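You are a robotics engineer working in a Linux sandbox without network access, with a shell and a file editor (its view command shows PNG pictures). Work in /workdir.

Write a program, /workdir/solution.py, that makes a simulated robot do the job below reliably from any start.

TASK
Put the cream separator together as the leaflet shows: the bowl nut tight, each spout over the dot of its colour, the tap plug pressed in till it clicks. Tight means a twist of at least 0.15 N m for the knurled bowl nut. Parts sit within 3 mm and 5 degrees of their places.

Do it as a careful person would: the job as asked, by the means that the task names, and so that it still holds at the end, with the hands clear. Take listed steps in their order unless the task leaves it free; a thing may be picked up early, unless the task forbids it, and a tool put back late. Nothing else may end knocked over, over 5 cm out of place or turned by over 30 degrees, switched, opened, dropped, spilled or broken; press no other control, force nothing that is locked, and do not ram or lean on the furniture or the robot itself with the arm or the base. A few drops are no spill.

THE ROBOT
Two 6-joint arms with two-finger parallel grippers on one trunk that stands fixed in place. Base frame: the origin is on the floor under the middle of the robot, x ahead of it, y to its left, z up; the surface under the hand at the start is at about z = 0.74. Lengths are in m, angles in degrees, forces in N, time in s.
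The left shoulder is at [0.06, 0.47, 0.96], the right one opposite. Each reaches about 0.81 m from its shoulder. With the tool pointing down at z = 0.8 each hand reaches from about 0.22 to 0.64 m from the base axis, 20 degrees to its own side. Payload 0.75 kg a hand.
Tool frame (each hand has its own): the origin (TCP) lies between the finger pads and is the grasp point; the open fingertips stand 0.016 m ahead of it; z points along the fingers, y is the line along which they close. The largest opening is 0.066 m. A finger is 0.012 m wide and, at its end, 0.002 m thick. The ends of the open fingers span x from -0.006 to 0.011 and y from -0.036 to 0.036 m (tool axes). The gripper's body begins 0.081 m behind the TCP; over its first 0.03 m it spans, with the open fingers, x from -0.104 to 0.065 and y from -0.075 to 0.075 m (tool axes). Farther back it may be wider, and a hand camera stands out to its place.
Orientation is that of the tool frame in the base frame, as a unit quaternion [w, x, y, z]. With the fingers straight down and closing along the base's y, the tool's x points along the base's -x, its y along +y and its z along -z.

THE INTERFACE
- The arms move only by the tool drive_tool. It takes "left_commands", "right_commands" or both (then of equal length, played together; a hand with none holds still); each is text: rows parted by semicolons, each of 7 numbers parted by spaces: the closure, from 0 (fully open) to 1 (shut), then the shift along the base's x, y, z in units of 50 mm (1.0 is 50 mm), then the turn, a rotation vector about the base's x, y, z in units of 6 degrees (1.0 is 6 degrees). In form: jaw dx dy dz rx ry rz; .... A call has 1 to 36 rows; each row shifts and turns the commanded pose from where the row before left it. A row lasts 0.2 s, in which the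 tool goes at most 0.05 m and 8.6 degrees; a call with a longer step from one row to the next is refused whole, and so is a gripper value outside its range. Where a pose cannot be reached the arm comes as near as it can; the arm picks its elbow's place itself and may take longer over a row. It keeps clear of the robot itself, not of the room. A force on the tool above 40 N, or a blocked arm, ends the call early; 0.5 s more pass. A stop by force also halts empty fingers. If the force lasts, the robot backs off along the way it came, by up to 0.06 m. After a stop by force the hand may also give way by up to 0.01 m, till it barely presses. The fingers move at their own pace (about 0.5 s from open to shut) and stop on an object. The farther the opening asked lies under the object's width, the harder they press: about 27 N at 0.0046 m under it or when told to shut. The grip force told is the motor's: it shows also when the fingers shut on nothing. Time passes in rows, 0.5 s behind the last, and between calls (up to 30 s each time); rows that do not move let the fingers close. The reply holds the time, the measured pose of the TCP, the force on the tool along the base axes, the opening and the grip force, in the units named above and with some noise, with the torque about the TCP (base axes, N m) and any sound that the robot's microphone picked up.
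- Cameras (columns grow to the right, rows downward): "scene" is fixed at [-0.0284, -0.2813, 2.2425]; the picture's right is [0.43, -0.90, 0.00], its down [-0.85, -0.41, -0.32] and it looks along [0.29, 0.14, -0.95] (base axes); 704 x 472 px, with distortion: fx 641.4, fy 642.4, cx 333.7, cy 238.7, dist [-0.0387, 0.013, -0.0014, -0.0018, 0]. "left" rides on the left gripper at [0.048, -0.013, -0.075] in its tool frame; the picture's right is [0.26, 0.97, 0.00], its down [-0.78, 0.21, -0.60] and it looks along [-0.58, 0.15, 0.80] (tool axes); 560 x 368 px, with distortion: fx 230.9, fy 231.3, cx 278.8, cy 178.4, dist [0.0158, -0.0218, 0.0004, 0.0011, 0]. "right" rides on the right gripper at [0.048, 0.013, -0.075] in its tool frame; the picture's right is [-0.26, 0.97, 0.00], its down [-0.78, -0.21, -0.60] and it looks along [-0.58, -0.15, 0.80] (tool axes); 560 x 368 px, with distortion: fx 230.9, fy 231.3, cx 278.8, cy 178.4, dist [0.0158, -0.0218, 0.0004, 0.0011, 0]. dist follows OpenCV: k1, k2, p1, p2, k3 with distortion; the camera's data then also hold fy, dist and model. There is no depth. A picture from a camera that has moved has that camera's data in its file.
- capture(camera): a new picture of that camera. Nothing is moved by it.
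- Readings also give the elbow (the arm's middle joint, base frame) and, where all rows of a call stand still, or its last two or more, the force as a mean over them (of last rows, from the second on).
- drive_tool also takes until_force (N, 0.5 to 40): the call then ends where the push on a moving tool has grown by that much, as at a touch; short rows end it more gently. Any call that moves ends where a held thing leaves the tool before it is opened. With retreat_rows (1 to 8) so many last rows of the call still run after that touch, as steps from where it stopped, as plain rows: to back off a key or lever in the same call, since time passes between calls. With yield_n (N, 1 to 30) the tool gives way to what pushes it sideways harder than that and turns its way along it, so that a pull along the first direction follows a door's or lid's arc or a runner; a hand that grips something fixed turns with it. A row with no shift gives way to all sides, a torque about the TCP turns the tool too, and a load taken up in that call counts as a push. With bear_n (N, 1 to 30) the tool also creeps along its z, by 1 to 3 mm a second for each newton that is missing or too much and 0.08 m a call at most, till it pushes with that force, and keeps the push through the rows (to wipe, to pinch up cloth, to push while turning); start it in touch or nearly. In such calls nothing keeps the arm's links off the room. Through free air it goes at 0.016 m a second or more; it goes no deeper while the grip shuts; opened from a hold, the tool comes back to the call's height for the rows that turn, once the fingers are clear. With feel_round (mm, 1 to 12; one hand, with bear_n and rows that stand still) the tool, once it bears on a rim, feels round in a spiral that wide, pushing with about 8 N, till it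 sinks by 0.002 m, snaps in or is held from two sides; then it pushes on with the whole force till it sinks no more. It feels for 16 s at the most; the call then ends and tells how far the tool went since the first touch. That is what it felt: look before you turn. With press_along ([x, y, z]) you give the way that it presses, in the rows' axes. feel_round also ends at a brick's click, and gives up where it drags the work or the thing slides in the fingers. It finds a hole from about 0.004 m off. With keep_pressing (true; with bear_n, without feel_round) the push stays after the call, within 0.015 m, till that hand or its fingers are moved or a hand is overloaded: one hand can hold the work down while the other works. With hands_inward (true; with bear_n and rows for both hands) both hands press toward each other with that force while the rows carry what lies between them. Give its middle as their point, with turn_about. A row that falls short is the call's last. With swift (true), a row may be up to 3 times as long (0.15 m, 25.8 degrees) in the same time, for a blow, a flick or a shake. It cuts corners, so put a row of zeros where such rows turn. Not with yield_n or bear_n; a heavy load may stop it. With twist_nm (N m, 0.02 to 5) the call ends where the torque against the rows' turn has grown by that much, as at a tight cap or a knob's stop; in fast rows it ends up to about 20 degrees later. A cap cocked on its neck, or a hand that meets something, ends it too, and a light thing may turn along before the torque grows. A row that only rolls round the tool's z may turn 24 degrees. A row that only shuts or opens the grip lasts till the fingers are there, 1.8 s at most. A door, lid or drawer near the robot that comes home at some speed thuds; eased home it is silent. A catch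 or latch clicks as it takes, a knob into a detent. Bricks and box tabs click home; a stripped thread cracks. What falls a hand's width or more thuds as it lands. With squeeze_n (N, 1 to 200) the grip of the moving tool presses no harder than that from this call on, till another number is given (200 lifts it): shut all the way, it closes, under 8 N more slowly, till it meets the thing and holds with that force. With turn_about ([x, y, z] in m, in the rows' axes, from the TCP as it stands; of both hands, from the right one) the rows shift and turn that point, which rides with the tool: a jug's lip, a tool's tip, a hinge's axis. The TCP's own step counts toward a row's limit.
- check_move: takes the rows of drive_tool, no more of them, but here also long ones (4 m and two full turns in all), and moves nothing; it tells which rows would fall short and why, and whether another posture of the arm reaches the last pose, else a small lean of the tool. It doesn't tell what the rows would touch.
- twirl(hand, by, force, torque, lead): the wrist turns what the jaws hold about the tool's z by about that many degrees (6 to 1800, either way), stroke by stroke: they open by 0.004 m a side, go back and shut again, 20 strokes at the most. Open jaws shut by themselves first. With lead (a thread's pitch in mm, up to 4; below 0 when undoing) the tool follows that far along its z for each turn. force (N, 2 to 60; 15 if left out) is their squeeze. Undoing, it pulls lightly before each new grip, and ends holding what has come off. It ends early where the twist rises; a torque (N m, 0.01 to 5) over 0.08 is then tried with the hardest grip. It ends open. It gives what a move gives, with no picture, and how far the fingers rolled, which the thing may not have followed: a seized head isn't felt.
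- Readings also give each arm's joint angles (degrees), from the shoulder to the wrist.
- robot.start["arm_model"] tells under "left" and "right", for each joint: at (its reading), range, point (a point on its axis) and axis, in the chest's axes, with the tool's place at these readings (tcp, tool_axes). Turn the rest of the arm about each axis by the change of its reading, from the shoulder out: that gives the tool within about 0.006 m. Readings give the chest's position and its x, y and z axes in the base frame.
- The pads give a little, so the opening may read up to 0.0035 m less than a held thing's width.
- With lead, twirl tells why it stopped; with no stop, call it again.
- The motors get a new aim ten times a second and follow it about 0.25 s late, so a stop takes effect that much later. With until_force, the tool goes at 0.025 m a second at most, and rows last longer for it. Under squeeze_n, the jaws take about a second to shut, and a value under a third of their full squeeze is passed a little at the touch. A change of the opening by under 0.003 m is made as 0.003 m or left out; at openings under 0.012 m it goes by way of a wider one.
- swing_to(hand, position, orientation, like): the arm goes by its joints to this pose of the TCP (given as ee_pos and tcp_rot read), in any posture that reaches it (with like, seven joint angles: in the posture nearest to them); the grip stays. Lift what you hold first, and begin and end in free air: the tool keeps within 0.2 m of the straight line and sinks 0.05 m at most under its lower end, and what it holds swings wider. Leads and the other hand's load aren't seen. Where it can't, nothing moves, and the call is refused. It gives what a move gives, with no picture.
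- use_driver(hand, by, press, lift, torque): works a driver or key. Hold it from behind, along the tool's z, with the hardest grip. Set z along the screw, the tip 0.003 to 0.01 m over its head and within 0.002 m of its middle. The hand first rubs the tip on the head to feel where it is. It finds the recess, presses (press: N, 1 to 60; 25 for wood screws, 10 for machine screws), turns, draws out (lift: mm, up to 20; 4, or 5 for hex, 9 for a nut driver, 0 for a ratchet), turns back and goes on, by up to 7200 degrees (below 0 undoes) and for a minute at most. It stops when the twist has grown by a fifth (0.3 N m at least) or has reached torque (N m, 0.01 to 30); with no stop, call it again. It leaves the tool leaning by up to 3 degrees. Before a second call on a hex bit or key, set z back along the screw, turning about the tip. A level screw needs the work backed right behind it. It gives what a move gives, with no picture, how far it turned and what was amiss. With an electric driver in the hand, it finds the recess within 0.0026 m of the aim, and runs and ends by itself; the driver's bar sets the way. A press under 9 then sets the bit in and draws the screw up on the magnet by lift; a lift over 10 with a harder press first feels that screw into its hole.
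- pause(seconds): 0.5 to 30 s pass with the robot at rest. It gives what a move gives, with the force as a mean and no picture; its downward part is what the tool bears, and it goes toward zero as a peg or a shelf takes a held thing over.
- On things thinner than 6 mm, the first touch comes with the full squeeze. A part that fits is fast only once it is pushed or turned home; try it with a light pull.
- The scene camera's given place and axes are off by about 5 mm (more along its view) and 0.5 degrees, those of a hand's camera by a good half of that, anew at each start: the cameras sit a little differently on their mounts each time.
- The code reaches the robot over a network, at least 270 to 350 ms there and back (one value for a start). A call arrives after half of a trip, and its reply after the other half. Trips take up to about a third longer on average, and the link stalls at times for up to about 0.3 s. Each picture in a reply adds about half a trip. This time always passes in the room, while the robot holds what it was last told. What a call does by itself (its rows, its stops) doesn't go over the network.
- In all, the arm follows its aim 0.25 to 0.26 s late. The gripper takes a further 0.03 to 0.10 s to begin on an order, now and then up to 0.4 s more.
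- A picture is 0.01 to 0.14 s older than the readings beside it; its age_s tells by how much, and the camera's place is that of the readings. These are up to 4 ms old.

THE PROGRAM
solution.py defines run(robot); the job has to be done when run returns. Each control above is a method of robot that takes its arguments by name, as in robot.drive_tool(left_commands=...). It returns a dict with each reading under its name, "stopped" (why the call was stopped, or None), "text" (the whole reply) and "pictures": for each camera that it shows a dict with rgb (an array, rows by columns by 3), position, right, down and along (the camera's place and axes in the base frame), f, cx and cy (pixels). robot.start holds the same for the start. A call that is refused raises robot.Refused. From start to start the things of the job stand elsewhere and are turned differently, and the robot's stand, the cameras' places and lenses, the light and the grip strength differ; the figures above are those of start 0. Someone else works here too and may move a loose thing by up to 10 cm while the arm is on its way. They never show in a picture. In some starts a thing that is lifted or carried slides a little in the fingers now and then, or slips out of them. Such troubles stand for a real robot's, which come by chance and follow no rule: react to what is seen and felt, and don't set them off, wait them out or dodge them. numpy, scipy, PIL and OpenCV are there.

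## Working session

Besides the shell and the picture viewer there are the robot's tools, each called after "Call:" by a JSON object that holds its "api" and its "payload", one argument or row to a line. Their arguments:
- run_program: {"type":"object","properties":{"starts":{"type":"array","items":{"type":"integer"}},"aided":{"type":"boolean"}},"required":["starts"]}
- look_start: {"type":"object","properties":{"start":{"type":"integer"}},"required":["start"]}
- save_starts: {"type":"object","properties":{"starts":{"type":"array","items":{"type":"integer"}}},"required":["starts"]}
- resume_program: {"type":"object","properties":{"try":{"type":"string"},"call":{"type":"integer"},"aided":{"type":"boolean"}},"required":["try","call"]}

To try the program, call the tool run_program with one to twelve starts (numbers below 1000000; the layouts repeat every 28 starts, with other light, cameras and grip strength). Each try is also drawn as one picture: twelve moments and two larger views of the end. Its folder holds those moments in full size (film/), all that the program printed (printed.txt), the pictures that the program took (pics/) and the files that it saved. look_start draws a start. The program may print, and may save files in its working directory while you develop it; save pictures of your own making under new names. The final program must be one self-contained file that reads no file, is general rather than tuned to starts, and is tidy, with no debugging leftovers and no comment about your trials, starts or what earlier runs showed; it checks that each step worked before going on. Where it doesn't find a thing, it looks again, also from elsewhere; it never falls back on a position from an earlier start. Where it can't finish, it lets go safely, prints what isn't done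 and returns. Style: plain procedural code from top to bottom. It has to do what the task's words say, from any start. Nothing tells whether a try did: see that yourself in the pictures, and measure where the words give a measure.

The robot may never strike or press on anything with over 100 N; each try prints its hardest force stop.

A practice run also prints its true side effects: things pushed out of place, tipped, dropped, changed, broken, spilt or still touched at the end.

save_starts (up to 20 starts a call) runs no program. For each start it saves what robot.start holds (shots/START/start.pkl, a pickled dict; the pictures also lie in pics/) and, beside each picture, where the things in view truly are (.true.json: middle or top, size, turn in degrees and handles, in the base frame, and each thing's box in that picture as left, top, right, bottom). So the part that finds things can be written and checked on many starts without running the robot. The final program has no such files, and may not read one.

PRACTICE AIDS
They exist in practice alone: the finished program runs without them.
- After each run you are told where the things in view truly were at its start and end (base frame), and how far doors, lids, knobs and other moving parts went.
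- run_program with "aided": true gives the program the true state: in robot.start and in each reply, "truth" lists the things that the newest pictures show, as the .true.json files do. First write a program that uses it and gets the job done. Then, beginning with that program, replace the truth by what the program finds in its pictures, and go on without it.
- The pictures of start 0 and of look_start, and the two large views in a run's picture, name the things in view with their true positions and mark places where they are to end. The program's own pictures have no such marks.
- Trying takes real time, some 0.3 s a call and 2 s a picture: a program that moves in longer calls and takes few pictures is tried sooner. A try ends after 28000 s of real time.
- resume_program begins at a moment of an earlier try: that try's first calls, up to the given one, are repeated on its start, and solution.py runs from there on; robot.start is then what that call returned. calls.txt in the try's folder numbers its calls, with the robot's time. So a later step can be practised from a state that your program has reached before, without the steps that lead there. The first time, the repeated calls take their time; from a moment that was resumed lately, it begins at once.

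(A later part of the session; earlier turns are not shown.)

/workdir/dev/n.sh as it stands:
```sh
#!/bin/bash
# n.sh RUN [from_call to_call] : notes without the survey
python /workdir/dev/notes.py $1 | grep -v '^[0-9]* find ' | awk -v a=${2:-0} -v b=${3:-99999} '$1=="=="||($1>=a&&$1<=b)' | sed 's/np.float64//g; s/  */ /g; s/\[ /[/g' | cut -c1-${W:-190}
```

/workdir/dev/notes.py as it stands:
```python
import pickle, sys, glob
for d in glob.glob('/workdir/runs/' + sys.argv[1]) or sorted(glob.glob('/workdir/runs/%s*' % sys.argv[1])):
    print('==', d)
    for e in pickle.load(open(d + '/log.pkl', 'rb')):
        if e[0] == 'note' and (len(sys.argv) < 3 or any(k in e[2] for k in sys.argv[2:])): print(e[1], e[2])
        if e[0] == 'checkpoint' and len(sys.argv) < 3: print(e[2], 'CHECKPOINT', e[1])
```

```bash
cd /workdir; cat src/g_room.py src/j_watch.py
```

```text
# ---------------------------------------------------------------- keeping clear

FIELD = 60

# Balls that fill a finger (x, distance from the pad, z, radius) and the rest of the hand (x, y, z, radius), in mm.
FINGER_BALLS = np.array([[1, 1, 14, 1.5], [7, 1.5, 15, 1.5], [-3, 3, 3, 3.5], [8, 4, 3, 4.5], [-9, 7, -12, 6.5], [9, 9, -12, 8.5],
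                         [-15, 10, -27, 9], [13, 14, -27, 12], [-21, 15, -43, 14], [17, 18, -43, 16], [-10, 18, -60, 19], [10, 18, -60, 19]]) * MM
HAND_BALLS = np.array([[x, y, -79, 21] for x in (-10, 10) for y in range(-60, 61, 24)] + [[36, 0, -84, 16], [54, -13, -79, 16], [54, 13, -79, 16],
                      [-78, 0, -114, 38], [-42, 0, -118, 26], [0, 0, -115, 38], [0, 0, -155, 38], [0, 0, -200, 45]]) * MM
FOREARM_BALLS = np.array([[0, 0, -behind, 46] for behind in range(0, 281, 40)]) * MM


def fixtures():
    """What stands up round the spindle: the stand's fittings, the leaflet, the jug and the wall."""
    if not known('stand'):
        return []
    stand = pose_of('stand')
    jug, wall = ((290, 430), (-560, -400), (0, 190)), ((440, 600), (-900, 900), (0, 900))
    return [box(stand, *ranges) for ranges in FITTINGS + [jug, wall]] + STATE['leaflet']


def furniture():
    """The fixtures with the robot's deck, the stand's plate and the rack."""
    plate = [box(pose_of('stand'), *PLATE)] if known('stand') else []
    return fixtures() + plate + STATE['rack'] + [box(frame(), (-300, 190), (-620, 620), (0, 835))]


def distance_field(outline):
    """Distances from a solid of revolution on a 1 mm grid of radius and height."""
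    corners = np.rint(np.r_[[[-0.002, outline[0, 1]]], outline, [[-0.002, outline[-1, 1]]]] / MM + [0, FIELD]).astype(np.int32)
    outside = np.ones(corners.max(0)[::-1] + FIELD, np.uint8)
    cv2.fillPoly(outside, [corners], 0)
    return (cv2.distanceTransform(outside, cv2.DIST_L2, 5) - cv2.distanceTransform(1 - outside, cv2.DIST_L2, 5)) * MM


FIELDS = {kind: [distance_field(solid['outline']) for solid in solids] for kind, solids in SHAPES.items()}


def gaps(poses, balls, skip=()):
    """For each pose of a set of balls, the least room between them and anything round about."""
    poses = np.asarray(poses)
    points = balls[:, :3] @ poses[:, :3, :3].transpose(0, 2, 1) + poses[:, None, :3, 3]
    low, high = points.min((0, 1)), points.max((0, 1))
    room = points[..., 2] - TABLE
    for back, half in furniture():
        beyond = np.abs(carry(back, points)) - half
        room = np.minimum(room, np.linalg.norm(np.maximum(beyond, 0), axis=-1) + np.minimum(beyond.max(-1), 0))
    for name, thing in THINGS.items():
        T = pose_of(name)
        far = np.linalg.norm(T[:3, 3] - np.clip(T[:3, 3], low, high)) > REACH[thing['kind']] + FIELD * MM
        if name in skip or thing['lost'] or thing['parent'] in ARMS or far:
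            continue
        for solid, field in zip(SHAPES[thing['kind']], FIELDS[thing['kind']]):
            x, y, z = np.moveaxis(carry(invert(T @ solid['place']), points) / MM, -1, 0)
            rows = np.clip(z + FIELD + 0.5, 0, field.shape[0] - 1).astype(int)
            columns = np.minimum(np.hypot(x, y) + 0.5, field.shape[1] - 1).astype(int)
            distance = field[rows, columns]
            room = np.minimum(room, np.where(distance < (FIELD - 3) * MM, distance, 1))
    return (room - balls[:, 3]).min(1)


def apart(poses, balls, other_poses, other_balls):
    """The least room between two sets of balls, for each pair of their poses."""
    mine = np.concatenate([carry(T, balls[:, :3]) for T in poses])
    room = [(cdist(mine, carry(T, other_balls[:, :3])) - other_balls[:, 3]).min(1) for T in other_poses]
    return (np.reshape(room, (len(other_poses), len(poses), -1)) - balls[:, 3]).min(2).T


def forearm_pose(hand, q):
    """A frame at the wrist whose z runs along the forearm, away from the elbow."""
    return frame(linkage(hand, q)[2][3], about_z(q[0]) @ about_y(q[1] + q[2]))


def arm_parts(hand, joints):
    return ([tool_pose(hand, q) for q in joints], moving_balls(hand)), ([forearm_pose(hand, q) for q in joints], FOREARM_BALLS)


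def arm_room(hand, joints):
    """The least room round the hand, its load and the forearm at each posture."""
    return np.min([gaps(*part) for part in arm_parts(hand, joints)], axis=0)


def arms_apart(hand, joints, other_joints):
    """The least room between one arm at each posture and the other at any of its postures."""
    pairs = itertools.product(arm_parts(hand, joints), arm_parts(other_hand(hand), other_joints))
    return np.min([apart(*mine, *theirs) for mine, theirs in pairs], axis=(0, 2))


def other_hand(hand):
    return 'left' if hand == 'right' else 'right'


def hand_balls(width):
    fingers = FINGER_BALLS + [0, width / 2, 0, 0]
    return np.r_[fingers, fingers * [1, -1, 1, 1], HAND_BALLS]


def thing_balls(kind, T):
    """Points all over a thing's surface."""
    angles, rings = np.arange(12) * np.pi / 6, []
    for solid in SHAPES[kind]:
        outline = np.r_[solid['outline'][:1] * [0.1, 1], solid['outline']]
        for a, b in zip(outline, outline[1:]):
            for r, z in np.linspace(a, b, int(np.hypot(*(b - a)) / 0.02) + 2)[1:]:
                rings.append(carry(T @ solid['place'], np.c_[r * np.cos(angles), r * np.sin(angles), np.full(12, z)]))
    return np.pad(np.concatenate(rings), ((0, 0), (0, 1)))


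def held_by(hand):
    return next((name for name, thing in THINGS.items() if thing['parent'] == hand), None)


def moving_balls(hand):
    """The hand with what it holds."""
    name, balls = held_by(hand), hand_balls(max(ARMS[hand]['width'], OPENING * (1 - ARMS[hand]['jaw'])))
    return balls if name is None else np.r_[balls, thing_balls(THINGS[name]['kind'], THINGS[name]['T'])]


def note_rack():
    """The board, pegs and bars that the discs and the ring lie on stay obstacles when those are gone."""
    names = [name for name in DISCS + ['top disc', 'ring'] if not THINGS[name]['lost']]
    places = np.array([pose_of(name)[:3, 3] * [1, 1, 0] + TABLE * UP for name in names])
    steps = (places[:, None] - places)[..., :2].reshape(-1, 2) @ [1, 1j]
    yaw = np.angle((steps[np.abs(np.abs(steps) - 0.09) < 0.015] ** 4).sum()) / 4
    STATE['rack'] = []
    for name, place in zip(names, places):
        place = frame(place, about_z(yaw))
        uprights = [((-20, -14), (-38, 38), (0, 18)), ((14, 20), (-38, 38), (0, 18))] if name == 'ring' else [((-8, 8), (-8, 8), (0, 46))]
        STATE['rack'] += [box(place, *ranges) for ranges in uprights + [((-46, 46), (-46, 46), (0, 8))]]


# ---------------------------------------------------------------- going places

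def within_limits(q):
    return q is not None and (q > JOINT_LOW).all() and (q < JOINT_HIGH).all()


def eased(count):
    """Parts of a way for so many rows, with a soft start and a softer end."""
    speeds = np.minimum(np.minimum(np.arange(1, count + 1) / 2, np.arange(count, 0, -1) / 3), 1)
    return np.cumsum(speeds) / speeds.sum()


def line(hand, T, pace=0.012, start=None):
    """Joint readings along the straight way to a pose, as far as it can be reached."""
    start = tool_pose(hand) if start is None else start
    step = difference(T, start)
    length = max(np.linalg.norm(step[:3]), 0.2 * np.linalg.norm(step[3:]))
    path = []
    for part in eased(int(length / pace) + (3 if length > pace else 1)):
        q = readings_for(hand, nudged(start, part * step))
        if q is None or q[2] < JOINT_LOW[2] - 6 * DEG or np.abs(q - (path or [ARMS[hand]['q']])[-1]).max() > 40 * DEG:
            break
        path.append(q)
    return path


def move(hand, path, **options):
    demand(path, 'the arm cannot reach there')
    reply = follow(hand, path, **options)
    demand(not reply['stopped'], reply['stopped'])


def glide(hand, T, pace=0.012):
    move(hand, line(hand, T, pace))


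def settle(hand, T, point, sideways, upward):
    """Corrects the hand till a point of it is that near its place, or as low as what lies under it allows."""
    for attempt in range(7):
        if ARMS[hand]['borne'] > 16:
            relax(hand)
            T = shifted(T, (tool_pose(hand)[2, 3] + 0.5 * MM - T[2, 3]) * UP)
        amiss = carry(T, point) - carry(tool_pose(hand), point)
        level = abs(amiss[2]) < upward * (1 + attempt / 6)
        if attempt == 6 or level and np.linalg.norm(amiss[:2]) < sideways * (1 + attempt / 6):
            return
        glide(hand, shifted(T, -amiss[2] * UP) if level else T)


def bent_way(hand, end, bends):
    """The joints' way to a posture, bent near its start and near its end, and how much room it lacks at worst."""
    start, t = ARMS[hand]['q'], np.linspace(0, 1, 41)[:, None]
    path = start + (end - start) * t * t * (3 - 2 * t) + 3 * t * (1 - t) * ((1 - t) * bends[0] + t * bends[1])
    if (path < np.min([JOINT_LOW, start, end], 0) - DEG).any() or (path > np.max([JOINT_HIGH, start, end], 0) + DEG).any():
        return path, np.inf, bends
    gone = distances_along(hand, path)
    room = np.minimum(arm_room(hand, path), arms_apart(hand, path, [ARMS[other_hand(hand)]['q']]))
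    wanted = np.minimum(np.minimum(room[0] + 0.25 * gone, room[-1] + 0.25 * (gone[-1] - gone)) - 4 * MM, 25 * MM)
    return path, (wanted - room).max(), bends


def arch(hand, end, trials=0):
    """A way to a posture that arches as high as the things on it call for; where that fails, other bends are tried."""
    best, chance = (None, np.inf, None), np.random.default_rng(0)
    for lift in np.array([0, 5, 10, 16, 24, 34, 46, 60]) * DEG:
        if best[1] > 0:
            best = min(best, bent_way(hand, end, np.array([[0, -lift, 0, 0, 0, 0]] * 2)), key=lambda way: way[1])
    for _ in range(trials):
        if best[1] > 3 * MM:
            bends = 0.9 * best[2] + chance.normal(size=(2, 6)) * chance.uniform(2, 12) * DEG
            best = min(best, bent_way(hand, end, bends), key=lambda way: way[1])
    return best[:2]


def distances_along(hand, path):
    places = np.array([forward(hand, q)[:3, 3] for q in path])
    return np.r_[0, np.cumsum(np.linalg.norm(np.diff(places, axis=0), axis=1))]


def travel(hand, T):
    """Goes to a pose by the joints."""
    end = readings_for(hand, T)
    demand(end is not None, 'the arm cannot reach there')
    path, lacking = arch(hand, end, 300)
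    record('travel', hand, lacking, 0)  #dbg
    demand(lacking < 20 * MM, 'there is no clear way')
    steps = np.maximum(np.diff(distances_along(hand, path)) / 0.03, np.abs(np.diff(path, axis=0)).max(1) / (5 * DEG))
    effort = np.r_[0, np.cumsum(steps + 1e-6)]
    parts = eased(int(effort[-1]) + 3) * effort[-1]
    move(hand, list(np.array([np.interp(parts, effort, joint) for joint in path.T]).T))


def set_jaw(hand, width, squeeze=200):
    arm = ARMS[hand]
    arm['jaw'] = float(np.clip(1 - width / OPENING, 0, 1))
    return send(hand, [arm['aim']] * 2, squeeze_n=squeeze)


def relax(hand):
    """Takes the motors' aims back to where the joints are, so that the hand no longer presses."""
    arm = ARMS[hand]
    arm['way'] = np.zeros(6)
    return send(hand, [arm['q'] + lead(hand, arm['q'], arm['way'])] * 2)


def press(hand, q, point, force, shift):
    """From the posture q, pushes down on a point with so many newtons and moves it sideways by a shift."""
    arm, J = ARMS[hand], jacobian(hand, q, point)
    torques = J[:3].T @ (-force * UP)
    arm['way'] = np.sign(torques) * (np.abs(torques) > 0.03 * force)
    aim = q + torques / STIFFNESS + np.linalg.solve(J, np.r_[shift, 0, 0, 0]) + lead(hand, q, arm['way'])
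    return send(hand, [(arm['aim'] + aim) / 2, aim, aim])


def lift_off(hand):
    """Ends a push and raises the hand briskly by the shoulder alone, so that it drags nothing sideways."""
    arm = ARMS[hand]
    arm['way'] = np.array([0, -1.0, 0, 0, 0, 0])
    raised = arm['q'] + 3 * DEG * arm['way']
    return send(hand, [arm['q'] + lead(hand, arm['q'], np.zeros(6))] + [raised + lead(hand, raised, arm['way'])] * 2)


def park(hand):
    home = frame([0.36, 0.45 * SIDE[hand], 1.03], leaning(0, 10 * DEG))
    if np.linalg.norm(tool_pose(hand)[:3, 3] - home[:3, 3]) > 0.08:
        travel(hand, home)


def make_way(hand, poses):
    """Takes the other arm back if it stands near these poses or the way to the first of them."""
    joints = [q for q in (readings_for(hand, T) for T in poses) if q is not None]
    other = other_hand(hand)
    if joints and arms_apart(hand, joints + list(arch(hand, joints[0])[0][10:]), [ARMS[other]['q']]).min() < 0.022:
        park(other)


# ---------------------------------------------------------------- watching the machine

# What a part goes onto; how high over the table its foot is when it is home, when it clears the machine,
# when it begins to fit and when it is let go; and how far off centre it may then be. All in mm.
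Seat = collections.namedtuple('Seat', 'onto home clear entry release slack')
SEATS = {'base': Seat('stand', 88, 126, 112, 90.5, 2.5), 'ring': Seat('base', 92.8, 187, 99, 98, 1.2),
         **{name: Seat('base', 98 + 4 * index, 187, 151, 110 + 4 * index, 3) for index, name in enumerate(DISCS)},
         'top disc': Seat('base', 122, 187, 151, 130, 3), 'hood': Seat('base', 97.8, 187, 128, 100.5, 2.5),
         'nut': Seat('base', 173, 189, 177, 176.2, 1.1), 'blue spout': Seat('stand', 89, 190, 97, 93.5, 2.5),
         'yellow spout': Seat('blue spout', 139, 190, 147, 148.5, 1.1), 'chamber': Seat('yellow spout', 173, 194, 181, 182, 1.1),
         'float': Seat('chamber', 184, 230, 190, 187, 1.8), 'tank': Seat('chamber', 211, 234, 219, 220.5, 1.1),
         'plug': Seat('tank', 223, 305, 237, 229, 2.5)}
CUPS = ['blue spout', 'yellow spout', 'chamber', 'tank']


def seat_of(name, height=None):
    """A part's pose when it is home, or straight above that. The cups have play and are kept toward the spindle."""
    stand, seat = pose_of('stand'), SEATS[name]
    below = pose_of(seat.onto)[:3, 3]
    rise = (seat.home if height is None else height) - (SEATS[seat.onto].home if seat.onto in SEATS else 0)
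    inward = np.clip(stand[:2, 3] - below[:2], -0.4 * MM, 0.4 * MM) * (name in CUPS)
    yaw = np.arctan2(DOTS[name][1], DOTS[name][0]) if name in DOTS else 0
    return frame(below + np.r_[inward, rise * MM], stand[:3, :3] @ about_z(yaw))


def misfit(name, height=None):
    """How far a part is from home: sideways and upward in mm, tilted and turned in degrees."""
    T = invert(seat_of(name, height)) @ pose_of(name)
    turned = np.arctan2(T[1, 0], T[0, 0]) if name in DOTS else 0
    return np.array([np.hypot(*T[:2, 3]) / MM, T[2, 3] / MM, np.arccos(min(T[2, 2], 1)) / DEG, turned / DEG])


def mounted(name):
    return known(name) and THINGS[name]['parent'] == 'stand'


def tower():
    """The stand and those parts on it that may still show."""
    parts = [name for name in SEATS if mounted(name)]
    cups = [name for name in parts if SEATS[name].onto not in ('stand', 'base') or name in DOTS]
    return ['stand'] + (cups if len(cups) > 1 else [name for name in parts if name == 'base' or name in parts[-2:]])


def shown_edges(view, name, T):
    """The edge points of a thing at the pose T that a view would show, in the thing's own frame."""
    seen = invert(camera_pose(view)) @ T
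    points = visible_edges(view, THINGS[name]['kind'], seen, 8.0)[0]
    return points[uncovered(view, name, carry(seen, points))]


def pipe_merit(view, name, T=None):
    points = shown_edges(view, name, pose_of(name) if T is None else T)
    return np.log((np.hypot(points[:, 0], points[:, 1]) > 0.08).sum() + 2) + 0.5 * np.log(len(points) + 5)


def seat_merit(view, name):
    """How much a view shows of a part's seat, of the machine below it and of the spouts' pipes."""
    below = sum(len(shown_edges(view, part, pose_of(part))) for part in tower() if part != name)
    pipes = sum(pipe_merit(view, spout) for spout in DOTS if mounted(spout))
    pipes += 2 * pipe_merit(view, name, seat_of(name, SEATS[name].entry)) if name in DOTS else 0
    return np.log(len(shown_edges(view, name, seat_of(name))) + 5) + 0.6 * np.log(below + 20) + 0.2 * pipes


def take_post(hand, middle, size, merit, busy=()):
    """Sends a hand where its view of a place has most merit, clear of the other hand and its poses of work."""
    other = other_hand(hand)
    busy_joints = [ARMS[other]['q']] + [q for q in (readings_for(other, T) for T in busy) if q is not None]
    ahead = np.arctan2(*(middle - shoulder(hand))[1::-1])
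    posts = [tool_pose(hand)] if ARMS[hand]['jaw'] == 0 else []
    stays, ARMS[hand]['jaw'], choices = len(posts), 0.0, []
    for distance, tilt, azimuth in itertools.product((0.17, 0.23), (42, 26, 10, 58), (0, -25, 25, -55, 55)):
        R = leaning(ahead + azimuth * DEG, tilt * DEG)
        posts.append(frame(middle - R @ carry(camera_mount(hand), (distance + size) * np.array([0, -0.24, 0.97])), R))
    for index, T in enumerate(posts):
        if index - stays in (15, 20) and len(choices) > 4:
            break
        q = readings_for(hand, T)
        if posture_cost(q) < np.inf and arm_room(hand, [q])[0] > 0.02 and arms_apart(hand, [q], busy_joints)[0] > 0.026:
            view = blank_view(hand, q)
            view['other_hand'] = (busy[0] if busy else tool_pose(other)), view['other_hand'][1]
            choices.append((merit(view) - 0.15 * posture_cost(q) + 0.35 * (index < stays), index))
    for _, index in sorted(choices, reverse=True):
        if index < stays:
            return
        if arch(hand, readings_for(hand, posts[index]))[1] < 6 * MM:
            note('post', hand, index, len(choices))  #dbg
            return travel(hand, posts[index])
    note('no post', hand)  #dbg
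    park(hand)


def face_seat(hand, name, busy=()):
    size = max(footprint(name)[1], footprint(SEATS[name].onto)[1])
    take_post(hand, seat_of(name)[:3, 3] + 0.02 * UP, size, lambda view: seat_merit(view, name), busy)


def loosen(name, spread, pivot=None):
    """Allows for a thing having shifted by so much, and turned about a point, since it was last seen."""
    thing = THINGS[name]
    steps = np.eye(6) if pivot is None else step_twists(np.eye(3), pivot - thing['T'][:3, 3])
    STATE['P'][np.ix_(thing['slot'], thing['slot'])] += steps * np.square(spread) @ steps.T


def loosen_turn(name, angle, pivot):
    """Allows for a held thing having swung about a line through a point, along its own axis."""
    thing = THINGS[name]
    step = step_twists(np.eye(3), pivot - thing['T'][:3, 3])[:, 3:] @ thing['T'][:3, 2] * angle
    STATE['P'][np.ix_(thing['slot'], thing['slot'])] += np.outer(step, step)


def loosen_cups():
    """Whatever touches the cups may slide them within their play and spin them."""
    for level, name in enumerate(filter(mounted, CUPS), 1):
        loosen(name, spread_of(0.45 * np.sqrt(level), 0.1, 0.1, 3 if name in DOTS else 0))


def hunt(view, name, pivot, least=0.45, shift=3, tip=4):
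    """Fits a thing that may have shifted and tipped about a point by more than a single fit would find."""
    thing, start = THINGS[name], THINGS[name]['T']
    steps = step_twists(np.eye(3), pivot - start[:3, 3]) * np.repeat([shift * MM, tip * DEG], 3)
    loosen(name, np.repeat([1.2 * MM, 1.5 * DEG], 3), pivot)
    best = -np.inf, start
    for index, guess in enumerate(np.random.default_rng(0).normal(size=(60, 6)) @ steps.T):
        thing['T'] = nudged(start, guess) if index % 3 == 2 or 0 < index < 20 else nudged(best[1], 0.5 * guess * (index > 0))
        fit = fit_pose(view, name)
        if fit is not None and fit['shown'] > 0.2:
            T = thing['T'] @ invert(fit['prior']) @ fit['T']
            strayed = np.linalg.norm(np.linalg.solve(steps, difference(T, start)))
            best = max(best, (fit['quality'] - 0.015 * strayed, T), key=lambda trial: trial[0])
    thing['T'] = best[1] if best[0] > least - 0.03 else start
    loosen(name, np.repeat([2 * MM, 2 * DEG], 3), pivot)
    return track(view, name, least, 1)


def view_machine(hand, skip=None):
    """Takes a picture and measures in it what shows of the machine."""
    view = photograph(hand)
    fits = [track(view, name) for name in tower() if name != skip]
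    view['fits'] = [f and round(float(f['quality']), 2) for f in fits]  #dbg
    return view


def watch(hand, name):
    """Measures a part against the machine in one picture."""
    before = misfit(name)  #dbg
    view = view_machine(hand, name)
    fit = fit_pose(view, name)
    if fit and fit['count'] > 100 and fit['quality'] < 0.4:
        fit = hunt(view, name, THINGS[name]['T'][:3, 3], 0.5, 5)
        note('watch hunts', fit and fit['quality'])  #dbg
    else:
        fit = accept(view, name, fit, 0.4)
    note('watch', hand[0], name, fit and fit['quality'], view['fits'], before, misfit(name))  #dbg
```

```bash
cd /workdir; for s in 33 41; do W=170 dev/n.sh 031_start$s | grep -n -i -E "plan ring|plan hood" | head; done; W=175 dev/n.sh 031_start41 | awk '/plan ring/{f=1} /plan hood/{f=0} f' | head -80
```

```text
24:48 plan ring left 50 5.33
67:117 plan ring left 50 5.41
87:145 plan hood right 40 1.44
24:48 plan ring left 45 4.98
44:81 plan ring left 45 5.64
58:101 plan hood left 35 0.94
48 plan ring left 45 4.98
51 take look ring 0.88 [1.2 -1.2 -0.4 -0. -0.1 0. ]
53 take look ring 0.89 [0. 0.2 -0.3 -0.1 -0.1 -0. ]
55 closed [0.1 0.7 -1.1] after [0.3 0.3 -1. ] width 3.40 33.20
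57 sight ring 0.87 moved [0.6 -0.4 -0.2 0. 0.2 0.6] [None, None] w 3.40
59 sight ring 0.81 moved [-0.2 0.2 0.3 0.2 -0.5 0.1] [0.86, None] w 3.40
60 watch r ring 0.73 [0.55, 0.6] [1.4 98.5 0. 0. ] [1.9 98.7 0.7 0. ]
63 sight ring 0.69 moved [0.2 -0.2 -0.2 -0.2 0.2 -0.1] [0.72, None] w 3.40
64 watch r ring 0.52 [0.56, 0.64] [2.4 7.8 0.4 0. ] [2.1 6.7 1. 0. ]
65 down to 5.20 [0.9 2.5 0.9] [0.4, -3.0, 1.8]
66 watch r ring 0.64 [0.55, 0.56] [2.6 0.9 0.3 0. ] [2.8 1.5 0.2 0. ]
68 watch r ring 0.54 [0.57, 0.59] [0.9 10.2 0.2 0. ] [1. 11.4 0.1 0. ]
69 down to 5.20 [-0.4 -0.2 5.4] [0.2, -3.7, 3.5]
70 watch r ring 0.68 [0.53, 0.63] [0.4 5.4 0.2 0. ] [0.7 4.2 0.5 0. ]
73 inspect r ring None [0.56, 0.53] [5.5 -3.2 3.6 0. ]
73 post left 6 13
75 inspect l ring 0.91 [0.66, 0.5] [1.3 2. 4.2 0. ]
75 TROUBLE fit_part ('ring',) it does not sit right 
80 inspect l ring 0.84 [0.67, 0.55] [0.9 1.1 3.8 0. ]
81 inspect r ring 0.60 [0.55, 0.54] [1.1 0.6 3.9 0. ]
81 plan ring left 45 5.64
83 take look ring 0.89 [0.1 0.2 0.3 -0.2 0. -0. ]
85 take look ring 0.88 [0. -0. -0. 0. -0. -0.]
87 closed [-0.4 -0.3 -0.2] after [-0.7 0. 0.3] width 3.10 33.40
89 sight ring 0.83 moved [-0.6 0.1 0.9 -0.3 0.2 -0.8] [None, None] w 3.10
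91 sight ring 0.88 moved [-0. 0. -0. -0. 0.1 -0.1] [None, None] w 3.10
92 watch r ring 0.74 [0.57, 0.56] [0.3 99.5 0.5 0. ] [0.8 99.8 0.5 0. ]
95 sight ring 0.88 moved [0. 0.2 -0.3 -0. -0.1 0.1] [0.78, None] w 3.10
96 watch r ring 0.55 [0.61, 0.56] [0.8 8.9 0.1 0. ] [1. 8.6 0.1 0. ]
97 down to 5.20 [0.3 0.1 5. ] [2.3, -2.9, 4.8]
98 watch r ring 0.53 [0.57, 0.61] [0.3 5. 0.1 0. ] [0.2 4.9 0.6 0. ]
101 inspect r ring 0.60 [0.55, 0.58] [1.3 0. 0.6 0. ]
101 DONE fit the ring [('sealing ri', [0.405, -0.051], [0.833, 0.838], 93.0, 0)]
101 CHECKPOINT 1 fit the ring
```

```bash
cd /workdir; for s in 33 45 53 39; do echo "== $s"; W=150 dev/n.sh 031_start$s | awk '/plan ring/{f=1} /plan hood/{f=0} f' | grep -v -E "take look|sight|CHECK" | head -48; done
```

```text
== 33
48 plan ring left 50 5.33
55 closed [-0.4 -0.4 -0.6] after [-0. -0.5 -0.5] width 3.80 31.20
60 watch r ring 0.69 [0.66, 0.75] [4.3 98. 0.3 0. ] [4.2 97.9 0.4 0. ]
64 watch r ring 0.70 [0.66, 0.74] [2.2 8.1 0.1 0. ] [2.1 7.8 0. 0. ]
65 down to 5.20 [-0.5 0.6 2.9] [-7.0, 10.2, 3.1]
66 watch r ring 0.81 [0.65, 0.8] [0.8 2.9 0.3 0. ] [0.6 2.8 0.1 0. ]
68 watch r ring 0.78 [0.66, 0.77] [0.5 12.1 0.3 0. ] [0.3 12.8 0.4 0. ]
69 down to 5.20 [-0.4 0.5 3.5] [-1.0, 1.2, 3.0]
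70 watch r ring 0.82 [0.64, 0.79] [0.7 3.5 0.2 0. ] [0.9 3. 0.2 0. ]
72 watch r ring 0.72 [0.67, 0.74] [1.8 12.7 0.2 0. ] [2. 14. 0.5 0. ]
73 down to 5.20 [-0.4 -0.3 4.2] [2.6, -3.7, 3.7]
74 watch r ring 0.80 [0.63, 0.79] [0.5 4.2 0.3 0. ] [1.2 3.3 0.3 0. ]
77 watch r ring 0.72 [0.64, 0.74] [3.6 8.8 0.4 0. ] [3.7 8.9 0.4 0. ]
78 down to 5.20 [-1.1 0.4 2.4] [-8.1, 12.6, 4.1]
79 watch r ring 0.83 [0.65, 0.8] [1.2 2.4 0.3 0. ] [1.1 2.7 0.5 0. ]
81 watch r ring 0.76 [0.65, 0.74] [0.1 12.5 0.5 0. ] [0.1 12.8 0.3 0. ]
82 down to 5.20 [-0.4 0.8 3. ] [-8.4, 12.1, 3.8]
83 watch r ring 0.82 [0.64, 0.77] [0.9 3. 0.2 0. ] [0.9 2.8 0.2 0. ]
85 watch r ring 0.72 [0.65, 0.75] [0.9 9.3 0.4 0. ] [0.9 9.3 0.4 0. ]
86 down to 5.20 [0.5 0.1 3.9] [-5.3, 6.7, 3.4]
87 watch r ring 0.81 [0.63, 0.78] [0.6 3.9 0.1 0. ] [0.7 3.5 0.8 0. ]
90 watch r ring 0.73 [0.66, 0.76] [0.8 10.8 0.6 0. ] [1. 11. 0.6 0. ]
91 down to 5.20 [-0.9 0.5 3.6] [3.1, -4.0, 4.4]
92 watch r ring 0.81 [0.63, 0.8] [1.1 3.6 0.1 0. ] [1.1 3.2 0.2 0. ]
94 watch r ring 0.75 [0.65, 0.75] [2.2 14.1 0.2 0. ] [2.3 14.4 0.1 0. ]
95 down to 5.20 [-0.4 0.7 2.8] [3.4, -4.9, 4.1]
96 watch r ring 0.83 [0.62, 0.79] [0.9 2.8 0.1 0. ] [0.8 2.6 0.1 0. ]
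98 watch r ring 0.71 [0.67, 0.76] [1.3 8.5 0.2 0. ] [1.2 8.9 0.3 0. ]
99 down to 5.20 [0.6 0.2 3.8] [2.9, -4.5, 5.3]
100 watch r ring 0.82 [0.64, 0.71] [0.7 3.8 0.1 0. ] [0.6 3.3 0.2 0. ]
103 watch r ring 0.71 [0.66, 0.75] [1.3 9.2 0.3 0. ] [1.3 9.6 0.2 0. ]
104 down to 5.20 [-1.8 0.5 2.7] [-3.6, 5.2, 3.2]
105 watch r ring 0.83 [0.63, 0.81] [1.9 2.7 0. 0. ] [1.9 3. 1.2 0. ]
105 TROUBLE fit_part ('ring',) it does not go in 
110 put back ring 1 1.93
117 plan ring left 50 5.41
123 closed [0.6 -0.7 0.2] after [0.9 0.5 -0.6] width 3.20 31.00
128 watch r ring 0.68 [0.66, 0.73] [0.6 96.9 0.6 0. ] [0.6 96.5 0.8 0. ]
132 watch r ring 0.72 [0.65, 0.75] [1.2 8.6 0.3 0. ] [1.1 8.2 0.4 0. ]
133 down to 5.20 [-1. 0. 3.7] [-0.4, -0.6, 5.0]
134 watch r ring 0.87 [0.65, 0.76] [1. 3.7 0.1 0. ] [1.2 3.2 0.2 0. ]
136 watch r ring 0.74 [0.66, 0.75] [0.4 11. 0.3 0. ] [0.5 11.9 0.4 0. ]
137 down to 5.20 [-1.3 -0.3 2.9] [-5.0, 6.4, 4.5]
138 watch r ring 0.86 [0.64, 0.79] [1.3 2.9 0.4 0. ] [1.4 2.9 0.6 0. ]
140 watch r ring 0.73 [0.66, 0.74] [1. 10.3 0.3 0. ] [1. 10.8 0.4 0. ]
141 down to 5.20 [-0.7 -0.3 5.5] [-0.7, 2.0, 2.9]
142 watch r ring 0.75 [0.64, 0.77] [0.8 5.5 0.2 0. ] [1. 4.9 0.2 0. ]
145 inspect r ring 0.82 [0.64, 0.73] [0.8 0.7 0.3 0. ]
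== 45
64 plan ring left 50 5.81
70 closed [0.1 0.2 -0.1] after [-1. 0.5 -0.1] width 3.20 29.40
76 post right 9 5
78 watch r ring 0.77 [0.62, 0.68] [1.3 99. 1.2 0. ] [0.6 96.5 1.5 0. ]
82 watch r ring 0.77 [0.65, 0.71] [1.2 7.9 0.4 0. ] [1. 7.7 0.4 0. ]
83 down to 5.20 [-0.4 -0.2 3. ] [-4.2, 7.6, 4.5]
84 watch r ring 0.75 [0.61, 0.76] [0.4 3. 0.2 0. ] [0.7 3.5 0.2 0. ]
86 watch r ring 0.71 [0.62, 0.69] [2.6 11.1 0.5 0. ] [2.6 11.4 0.6 0. ]
87 down to 5.20 [0.4 -0. 5.6] [2.7, -5.3, 3.1]
88 watch r ring 0.75 [0.61, 0.7] [0.4 5.6 0.2 0. ] [0.7 5.9 0.2 0. ]
91 inspect r ring 0.77 [0.66, 0.7] [0.8 2.4 2.5 0. ]
91 post left 0 6
93 inspect l ring 0.82 [0.68, 0.78] [1.1 1.8 2.5 0. ]
93 TROUBLE fit_part ('ring',) it does not sit right 
98 inspect l ring 0.80 [0.7, 0.72] [1.1 1.9 2.8 0. ]
99 inspect r ring 0.77 [0.63, 0.75] [1.1 1.8 2.7 0. ]
99 plan ring right 50 5.41
108 closed [-0.7 -0.7 -0.1] after [-1.6 0.4 0.2] width 3.80 28.20
113 post left 1 5
115 watch l ring 0.81 [0.68, 0.72] [1.5 97.9 1.5 0. ] [1.3 97.5 1.8 0. ]
119 watch l ring 0.68 [0.73, 0.69] [3.1 12.4 0.5 0. ] [3.2 12.2 0.5 0. ]
120 down to 5.20 [0.5 0.4 4.4] [1.5, 0.6, 3.8]
121 watch l ring 0.81 [0.68, 0.74] [0.6 4.4 0.1 0. ] [1.2 4.3 0.1 0. ]
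123 watch l ring 0.69 [0.72, 0.72] [1.4 5.4 0.6 0. ] [1.3 5.8 0.5 0. ]
124 down to 5.20 [0.9 -0.4 7.3] [3.7, 0.9, -6.3]
125 watch l ring 0.71 [0.72, 0.72] [1. 7.4 0.2 0. ] [0.8 7.5 0.1 0. ]
128 inspect l ring 0.72 [0.71, 0.72] [1.3 2.5 1.5 0. ]
128 DONE fit the ring [('sealing ri', [0.456, -0.151], [0.832, 0.842], 88.0, 3)]
== 53
49 plan ring left 40 4.46
56 closed [-0. -0.7 -0.2] after [0.4 -0.5 0.2] width 3.80 32.10
61 watch r ring 0.61 [0.58, 0.61] [2.7 95.9 0.8 0. ] [2.5 96.3 1. 0. ]
65 watch r ring 0.55 [0.61, 0.62] [0.9 8.5 1.8 0. ] [1.1 9.3 2.1 0. ]
66 down to 5.20 [-1.1 1. 3.4] [-1.4, 2.7, 2.7]
67 watch r ring 0.75 [0.58, 0.66] [1.5 3.4 0.5 0. ] [1.2 3.1 0.2 0. ]
69 watch r ring 0.61 [0.61, 0.61] [1.9 12.3 0.1 0. ] [2.2 13.4 0.2 0. ]
70 down to 5.20 [-1.1 0.7 4. ] [0.0, 0.8, 4.6]
71 watch r ring 0.73 [0.59, 0.66] [1.3 4. 0.5 0. ] [1. 3.3 0.3 0. ]
73 watch r ring 0.61 [0.6, 0.6] [1.9 10.6 0.3 0. ] [1.9 11.9 0.3 0. ]
74 down to 5.20 [-1.7 0.5 4.6] [-0.2, 2.2, 3.5]
75 watch r ring 0.65 [0.58, 0.68] [1.7 4.6 0.3 0. ] [1.7 4.2 0.2 0. ]
78 watch r ring 0.61 [0.63, 0.59] [1. 10.7 0.9 0. ] [1.7 11.9 0.3 0. ]
79 down to 5.20 [-0.2 0.7 3.1] [0.8, 0.3, 4.5]
80 watch r ring 0.76 [0.59, 0.62] [0.7 3.1 0.3 0. ] [0.8 2.7 0.7 0. ]
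82 watch r ring 0.58 [0.62, 0.62] [1.7 10.8 0.3 0. ] [1.3 11.5 0.2 0. ]
83 down to 5.20 [-1.1 0.8 2.7] [-1.8, 3.5, 3.2]
84 watch r ring 0.74 [0.58, 0.67] [1.3 2.7 0.3 0. ] [1.2 2.6 0.2 0. ]
86 watch r ring 0.58 [0.62, 0.64] [1. 10.5 0.1 0. ] [1.2 11.2 0.2 0. ]
87 down to 5.20 [-1. -0.4 3.5] [-1.3, 3.4, 2.7]
88 watch r ring 0.76 [0.59, 0.66] [1. 3.5 0.1 0. ] [1.5 3.1 0.3 0. ]
91 watch r ring 0.54 [0.63, 0.64] [1.5 7.8 1.4 0. ] [1.7 8.3 1.2 0. ]
92 down to 5.20 [-0. 0.7 3.6] [0.6, -2.7, 4.7]
93 watch r ring 0.72 [0.59, 0.66] [0.7 3.6 0.3 0. ] [0.3 3.3 0.3 0. ]
95 watch r ring 0.60 [0.59, 0.64] [1. 9.8 0.2 0. ] [1.1 10.5 0.1 0. ]
96 down to 5.20 [0.2 1. 3. ] [0.4, -2.8, 3.3]
97 watch r ring 0.72 [0.6, 0.59] [1. 3. 0.2 0. ] [0.5 2.6 0.5 0. ]
99 watch r ring 0.44 [0.61, 0.7] [1.5 9.7 0.1 0. ] [1.8 8.7 0.2 0. ]
100 down to 5.20 [1.1 1.5 4.9] [2.8, -1.9, 3.4]
101 watch r ring 0.70 [0.59, 0.62] [1.9 4.9 0.2 0. ] [1.6 3.6 2. 0. ]
104 watch r ring 0.58 [0.62, 0.61] [2.2 13.6 0.5 0. ] [1.4 14.9 0.5 0. ]
105 down to 5.20 [-1.8 0.8 3.4] [0.1, -0.1, 3.9]
106 watch r ring 0.71 [0.59, 0.68] [1.9 3.4 0.3 0. ] [1.8 3. 0.3 0. ]
106 TROUBLE fit_part ('ring',) it does not go in 
111 put back ring 1 1.73
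118 plan ring left 45 4.35
124 closed [0.9 0. -0.7] after [1.2 0.4 -0.6] width 3.10 32.50
130 watch r ring 0.72 [0.57, 0.59] [4.3 94.8 1.1 0. ] [3.4 95.5 0.9 0. ]
134 watch r ring 0.60 [0.62, 0.71] [1.5 6.6 1.2 0. ] [1.8 6.4 1.2 0. ]
135 down to 5.20 [-0.4 0.4 1.9] [1.9, -5.2, 3.3]
136 watch r ring 0.69 [0.59, 0.68] [0.5 1.9 0.2 0. ] [0.4 2. 0.4 0. ]
138 watch r ring 0.56 [0.65, 0.62] [1.2 12.2 0.3 0. ] [1.8 13.4 0.5 0. ]
139 down to 5.20 [-1. -0.2 3.9] [-0.9, 3.3, 3.4]
140 watch r ring 0.68 [0.62, 0.69] [1. 3.9 0.3 0. ] [1.2 3.5 0.5 0. ]
142 watch r ring 0.52 [0.64, 0.61] [1. 10.6 0.2 0. ] [1. 11.2 0.2 0. ]
143 down to 5.20 [0.4 -0.5 5.3] [1.9, -3.1, 4.0]
144 watch r ring 0.68 [0.62, 0.68] [0.6 5.3 0.2 0. ] [0.8 4.6 0.4 0. ]
147 inspect r ring 0.66 [0.58, 0.59] [0.9 0.3 0.6 0. ]
== 39
57 plan ring left 45 5.23
63 closed [0.9 0.1 -1. ] after [0.9 -1. -0.4] width 3.90 26.70
67 post right 20 9
69 watch r ring 0.48 [None, 0.55] [1.9 95.4 0.4 0. ] [2.1 95. 0.5 0. ]
73 watch r ring 0.57 [None, 0.56] [2. 9.1 0.5 0. ] [2.2 9. 0.6 0. ]
74 down to 5.20 [0.8 0.3 4.4] [1.0, -2.7, 3.5]
75 watch r ring 0.59 [None, 0.63] [0.9 4.4 0.3 0. ] [1.2 4.3 1.2 0. ]
78 inspect r ring 0.59 [None, 0.6] [5.6 -2.3 6. 0. ]
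78 post left 5 9
80 inspect l ring 0.80 [0.65, 0.65] [1.2 2.4 2.8 0. ]
80 TROUBLE fit_part ('ring',) it does not sit right 
85 inspect l ring 0.77 [0.64, 0.76] [0.7 1.7 2.3 0. ]
85 DONE fit the ring [('sealing ri', [0.406, -0.1], [0.832, 0.841], 145.0, 2)]
```

```bash
cd /workdir; cat src/l_check.py
```

```text
# ---------------------------------------------------------------- checking and setting right

FORK = 0.04


def is_home(name, height):
    """Whether a part sits in its place. Till it is pressed, the plug stands loosely in the tap."""
    off, above, tilt, _ = misfit(name, height)
    limits = {'ring': (2.6, 2.6, 2.3), 'float': (2.8, 4, 5), 'plug': (4, 6, 9)}.get(name, (2.8, 2, 3))
    return mounted(name) and (np.abs([off, above, tilt]) < limits).all()


def inspect(name, hands=('left', 'right'), height=None):
    """Measures a part that has been let go on the machine, from both sides where there is any doubt; is it home?"""
    below = pose_of(SEATS[name].onto)
    T = frame(below[:3, 3], turn(np.cross(pose_of('stand')[:3, 2], below[:3, 2]))) @ frame(-below[:3, 3]) @ seat_of(name, height)
    believe(name, invert(pose_of('stand')) @ T, spread_of(1.5, 1.5, 1.5, 4 if name in DOTS else 0), 'stand')
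    loosen_cups()
    seen = False
    for hand in hands:
        face_seat(hand, name)
        view = view_machine(hand, name)
        fit = name in DOTS and fit_pipe(view, name, 0.55) or track(view, name, 0.55) or hunt(view, name, THINGS[name]['T'][:3, 3], 0.45, 4, 6)
        seen = seen or fit is not None
        note('inspect', hand[0], name, fit and fit['quality'], view['fits'], misfit(name))  #dbg
        if seen and is_home(name, height):
            break
    THINGS[name]['lost'] = not seen
    return is_home(name, height)


def fit_pipe(view, name, least=0.4):
    """Measures a spout with its turn, helped by its colour where it has swung far; None if the pipe does not show."""
    thing, start = THINGS[name], THINGS[name]['T']
    loosen_turn(name, 3 * DEG, start[:3, 3])
    swung, sureness = pipe_yaw(view, name, pose_of(name), 100)
    for yaw in [swung, 0] if sureness > 0.55 else [0]:
        thing['T'] = start @ frame(R=about_z(yaw))
        fit = fit_pose(view, name)
        note('pipe', view['hand'][0], name, yaw / DEG, float(sureness), fit and (round(float(fit['quality']), 2), len(fit['outlying']), round(float(fit['outlying'].sum()), 1)))  #dbg
        if fit and len(fit['outlying']) > 14 and fit['outlying'].mean() > 0.5 and accept(view, name, fit, least):
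            note('turned', name, misfit(name))  #dbg
            return fit


def see_pipe(hand, name):
    return fit_pipe(view_machine(hand, name), name)


def seek_pipe(hands, name):
    """Measures a spout's turn from where the hands are, else from wherever its pipe shows best."""
    for hand, reach in itertools.product(hands, (None, 0.03, 0.11)):
        if reach:
            take_post(hand, carry(pose_of(name), [0.06, 0, 0.03]), reach, lambda view: pipe_merit(view, name))
        if pipe_merit(blank_view(hand, ARMS[hand]['q'], ARMS[hand]['width']), name) > 4.7 and see_pipe(hand, name):
            return True
    return False


def measure_spout(name):
    """How many degrees a spout is off its dot. It is looked at first from the side that it points to."""
    demand(seek_pipe(sorted(SIDE, key=lambda hand: -SIDE[hand] * DOTS[name][1]), name), 'the pipe of the %s does not show' % name)
    return misfit(name)[3]


def orbit(hand, axis, grip, start, end, drop=0.0, pace=8 * DEG, **options):
    """Leads a grip round an upright axis from one angle to another."""
    parts = eased(int(abs(end - start) / pace) + 2)
    path = [readings_for(hand, axis @ frame(-part * drop * UP, about_z(start + part * (end - start))) @ grip) for part in parts]
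    demand(all(q is not None for q in path), 'the arm cannot reach there')
    return follow(hand, path, **options)


def turn_spout(name, goal):
    """Straddles a spout's pipe with open fingers and pushes it with one of them toward an angle from its dot."""
    axis, turned, best = seat_of(name), misfit(name)[3] * DEG, (np.inf,)
    for hand, tilt, aside, step in itertools.product(SIDE, range(0, 81, 10), np.array([0, -25, 25]) * DEG, (40 * DEG, 15 * DEG)):
        R = leaning(np.pi + aside, tilt * DEG)
        fork = frame(carry(SHAPES[name][1]['place'], 0.104 * UP) - R @ [PAD_X, 0, 8 * MM], R)
        play = np.sign(turned) * (FORK / 2 * np.cos(aside) - 9 * MM * abs(np.sin(aside)) - 7 * MM) / 0.11
        end = turned - np.clip(turned - goal, -step, step)
        poses = [axis @ frame(R=about_z(yaw)) @ fork for yaw in np.linspace(turned, end - play, 3)]
        cost = visit_costs(hand, [name], poses, 0.005, FORK).max() + abs(aside) / (15 * DEG) + abs(end - goal) / (10 * DEG)
        best = min(best, (cost, hand, fork, end, play), key=lambda choice: choice[0])
    demand(best[0] < np.inf, 'no hand reaches the pipe of the ' + name)
    _, hand, fork, end, play = best
    T = axis @ frame(R=about_z(turned)) @ fork
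    note('turn spout', name, hand, turned / DEG, end / DEG, play / DEG, best[0])  #dbg
    ARMS[hand]['jaw'] = 1 - FORK / OPENING
    make_way(hand, [backed(T, 0.045), T, axis @ frame(R=about_z(end - play)) @ fork])
    travel(hand, backed(T, 0.045))
    see_pipe(hand, name)
    axis, turned = seat_of(name), misfit(name)[3] * DEG
    glide(hand, axis @ frame(R=about_z(turned)) @ fork, 0.008)
    start, stop = turned, end - play
    for _ in range(3):
        reply = orbit(hand, axis, fork, start, stop, 0, 2 * DEG, free=False)
        demand(not reply['stopped'], reply['stopped'])
        THINGS[name]['T'] = THINGS[name]['T'] @ frame(R=about_z(end - misfit(name)[3] * DEG))
        loosen_cups()
        short = end - misfit(name)[3] * DEG if see_pipe(hand, name) else 0
        if not 1.5 * DEG < -short * np.sign(play) < 8 * DEG:
            break
        start, stop = stop, stop + short
    orbit(hand, axis, fork, stop, stop + 0.7 * play, 0, 2 * DEG, free=False)
    glide(hand, backed(tool_pose(hand), 0.045), 0.01)


def set_spouts():
    """Turns the spouts that are on the machine over their dots. The lower one takes the upper one along."""
    for attempt in range(8):
        turns = {name: measure_spout(name) for name in DOTS if mounted(name)}
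        astray = [name for name in turns if abs(turns[name]) > 3.4 + 0.1 * attempt]
        if not astray:
            return
        apart = turns['blue spout'] - list(turns.values())[-1]
        turn_spout(astray[0], apart / 2 * DEG if abs(apart) < 4 and 'blue spout' in astray else 0)
        demand(inspect(list(filter(mounted, CUPS))[-1]), 'a cup has jumped out of its seat')
    raise RuntimeError('a spout stays off its dot')


def clicked():
    return 'snap' in STATE['heard'] or 'click' in STATE['heard']


def press_plug():
    """Presses on the plug's head with shut fingertips, harder by steps and keeping it upright, till it clicks."""
    if clicked():
        return
    believe('plug', invert(pose_of('stand')) @ seat_of('plug'), spread_of(0.8, 1, 1.5), 'stand')
    head, best = lambda: carry(pose_of('plug'), 0.082 * UP), (np.inf,)
    for hand, tilt, aside in itertools.product(SIDE, range(10, 61, 10), np.array([0, -20, 20]) * DEG):
        R = leaning(np.arctan2(*(head() - shoulder(hand))[1::-1]) + aside, tilt * DEG)
        cost = visit_costs(hand, ['plug'], [frame(head() - R @ FINGERTIP, R)], 0.03, 0)[0] + (tilt / 40) ** 2 + abs(aside) / (20 * DEG)
        best = min(best, (cost, hand, R), key=lambda choice: choice[0])
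    demand(best[0] < np.inf, 'no hand reaches the plug')
    _, hand, R = best
    over = lambda height: frame(head() + height * UP - R @ FINGERTIP, R)
    note('press with', hand, best[0], float(np.arccos(-R[2, 2]) / DEG))  #dbg
    ARMS[hand]['jaw'] = 1.0
    make_way(hand, [over(0.03), over(0)])
    travel(hand, over(0.03))
    demand(track(view_machine(hand, 'plug'), 'plug'), 'the plug does not stand in the tap')
    glide(hand, over(6 * MM), 0.008)
    settle(hand, over(6 * MM), FINGERTIP, 2 * MM, 3 * MM)
    sink(hand, over(0))
    q, touch, shift = ARMS[hand]['q'], carry(tool_pose(hand), FINGERTIP), np.zeros(3)
    for force in range(5, 58, 4):
        reply = press(hand, q, touch, force, shift)
        drift = carry(tool_pose(hand), FINGERTIP) - touch
        note('press', force, drift / MM, reply[hand + '_contact_force'], reply['stopped'], STATE['heard'])  #dbg
        if reply['stopped'] or clicked() or np.abs(drift).max() > 10 * MM:
            break
        shift -= 0.7 * drift * [1, 1, 0]
    lift_off(hand)
    demand(clicked(), 'the plug does not click')
    demand(inspect('tank'), 'a cup has jumped out of its seat')
```

```bash
cd /workdir; for r in 029 030 031; do for d in runs/${r}_start*; do s=$(basename $d); echo -n "$s: "; W=400 dev/n.sh $s | grep -E "DONE fit the (ring|hood)" | sed 's/.*DONE fit the//' | tr '\n' ' ' | cut -c1-220; echo; done; done 2>/dev/null | grep -v ': $' | head -40; cat src/b_arm.py
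```

```text
031_start28:  ring [('sealing ri', [0.404, -0.1], [0.833, 0.838], 13.0, 0)]  hood [('bowl hood', [0.404, -0.1], [0.838, 0.904], -118.0, 0)] 

031_start32:  ring [('sealing ri', [0.405, -0.1], [0.833, 0.838], -21.0, 0)]  hood [('bowl hood', [0.404, -0.1], [0.838, 0.904], -50.0, 0)] 

031_start33:  ring [('sealing ri', [0.455, -0.149], [0.833, 0.838], 4.0, 0)]  hood [('bowl hood', [0.455, -0.15], [0.838, 0.904], -9.0, 0)] 

031_start35:  ring [('sealing ri', [0.354, -0.05], [0.833, 0.841], -101.0, 2)]  hood [('bowl hood', [0.355, -0.049], [0.838, 0.904], -103.0, 0)] 

031_start39:  ring [('sealing ri', [0.406, -0.1], [0.832, 0.841], 145.0, 2)]  hood [('bowl hood', [0.406, -0.099], [0.838, 0.904], -6.0, 0)] 

031_start40:  ring [('sealing ri', [0.405, -0.1], [0.833, 0.838], -19.0, 0)]  hood [('bowl hood', [0.404, -0.099], [0.838, 0.904], 70.0, 0)] 

031_start41:  ring [('sealing ri', [0.405, -0.051], [0.833, 0.838], 93.0, 0)]  hood [('bowl hood', [0.404, -0.05], [0.838, 0.904], 52.0, 0)] 

031_start45:  ring [('sealing ri', [0.456, -0.151], [0.832, 0.842], 88.0, 3)]  hood [('bowl hood', [0.456, -0.149], [0.838, 0.904], -97.0, 0)] 

031_start52:  ring [('sealing ri', [0.355, -0.151], [0.833, 0.838], -11.0, 0)]  hood [('bowl hood', [0.355, -0.151], [0.838, 0.904], -121.0, 0)] 

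031_start53:  ring [('sealing ri', [0.354, -0.1], [0.833, 0.838], 33.0, 0)]  hood [('bowl hood', [0.354, -0.099], [0.838, 0.904], 131.0, 0)] 

031_start55:  ring [('sealing ri', [0.405, -0.15], [0.833, 0.838], 4.0, 0)]  hood [('bowl hood', [0.405, -0.149], [0.838, 0.904], 119.0, 0)] 

# ---------------------------------------------------------------- moving the arms

OPENING = 0.066
STICK = np.array([0.03, 0.10, 0.05, 0.08, 0.08, 0.15]) * DEG
STIFFNESS = np.array([100, 400, 430, 12, 57, 11.5])


def demand(condition, trouble):
    if not condition:
        raise RuntimeError(trouble)


def take_readings(reply):
    for hand, arm in ARMS.items():
        q = np.delete(reply[hand + '_joint angles'], 2) * DEG
        q[[0, 3, 5]] *= -SIDE[hand]
        tcp = forward(hand, q)[:3, 3]
        J = jacobian(hand, q, tcp)[:3]
        arm['q'] = q + J.T @ np.linalg.solve(J @ J.T + 0.03 * np.eye(3), reply[hand + '_ee_pos'] - tcp)
        arm['width'] = reply[hand + '_gripper_width']
        arm['squeeze'] = reply[hand + '_grip_force']  #dbg
        arm['borne'] = reply[hand + '_contact_force'][2]
    STATE['heard'] += reply.get('heard') or ''
    STATE['reply'] = reply  #dbg
    record('reply', dict({k: v for k, v in reply.items() if k not in ('pictures', 'truth', 'arm_model', 'text')}, call=CALLS[0], true=brief(reply.get('truth'))), {h: (a['q'], a.get('aim'), a.get('way')) for h, a in ARMS.items()})  #dbg
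    return reply


def lead(hand, q, way):
    """How far each motor's aim lies from its joint while that moves this way, by sag and friction."""
    load = gravity_levers(hand, q)
    friction = np.array([0.14, 0.40 + 0.95 * abs(load[1]), 0.42, 0.14, 0.22, 0.14])
    return (way * friction - load * [0, 1.6, 0.45, 0.3, 0.35, 0]) * DEG


def send(hand, aims, **options):
    """Plays motor aims, one row each; a step too long for a row is split. A stop brings both arms to rest."""
    arm, rows = ARMS[hand], []
    last = forward(hand, arm['aim'])
    for aim in aims:
        pose = forward(hand, aim)
        step = difference(pose, last)
        count = int(max(np.linalg.norm(step[:3]) / 0.049, np.linalg.norm(step[3:]) / (8.5 * DEG))) + 1
        row = np.r_[arm['jaw'], step[:3] / 0.05 / count, step[3:] / (6 * DEG) / count]
        rows += [' '.join('%.5f' % value for value in row)] * count
        last, arm['aim'] = pose, aim
    for first in range(0, len(rows), 36):
        reply = take_readings(STATE['robot'].drive_tool(**{hand + '_commands': '; '.join(rows[first:first + 36])}, **options))
        if reply['stopped']:
            for stopped, arm in ARMS.items():
                arm.update(way=np.zeros(6), aim=arm['q'] + lead(stopped, arm['q'], np.zeros(6)))
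            break
    return reply


def follow(hand, path, rest=1, free=True, **options):
    """Leads the joints along a path. A move in free air also shows where the aim has drifted to."""
    arm = ARMS[hand]
    held, aim, way, aims = arm['q'], arm['aim'], arm['way'], []
    moved, trust = np.zeros(6, bool), min(0.3 + np.abs(path[-1] - held).max() / (40 * DEG), 0.7)
    for q in path:
        moving = np.abs(q - held) > STICK
        new_way = np.where(moving, np.sign(q - held), way)
        ahead = lead(hand, q, new_way)
        if not aims and new_way[1] != way[1]:
            aims.append(np.where(moving, held + ahead, aim))
        held, aim, way = np.where(moving, q, held), np.where(moving, q + ahead, aim), new_way
        moved |= moving
        aims.append(aim)
    arm['way'] = way
    reply = send(hand, aims + [aim] * rest, **options)
    if free and not reply['stopped']:
        arm['aim'] = arm['aim'] + trust * moved * (arm['q'] - held)
    return reply
```

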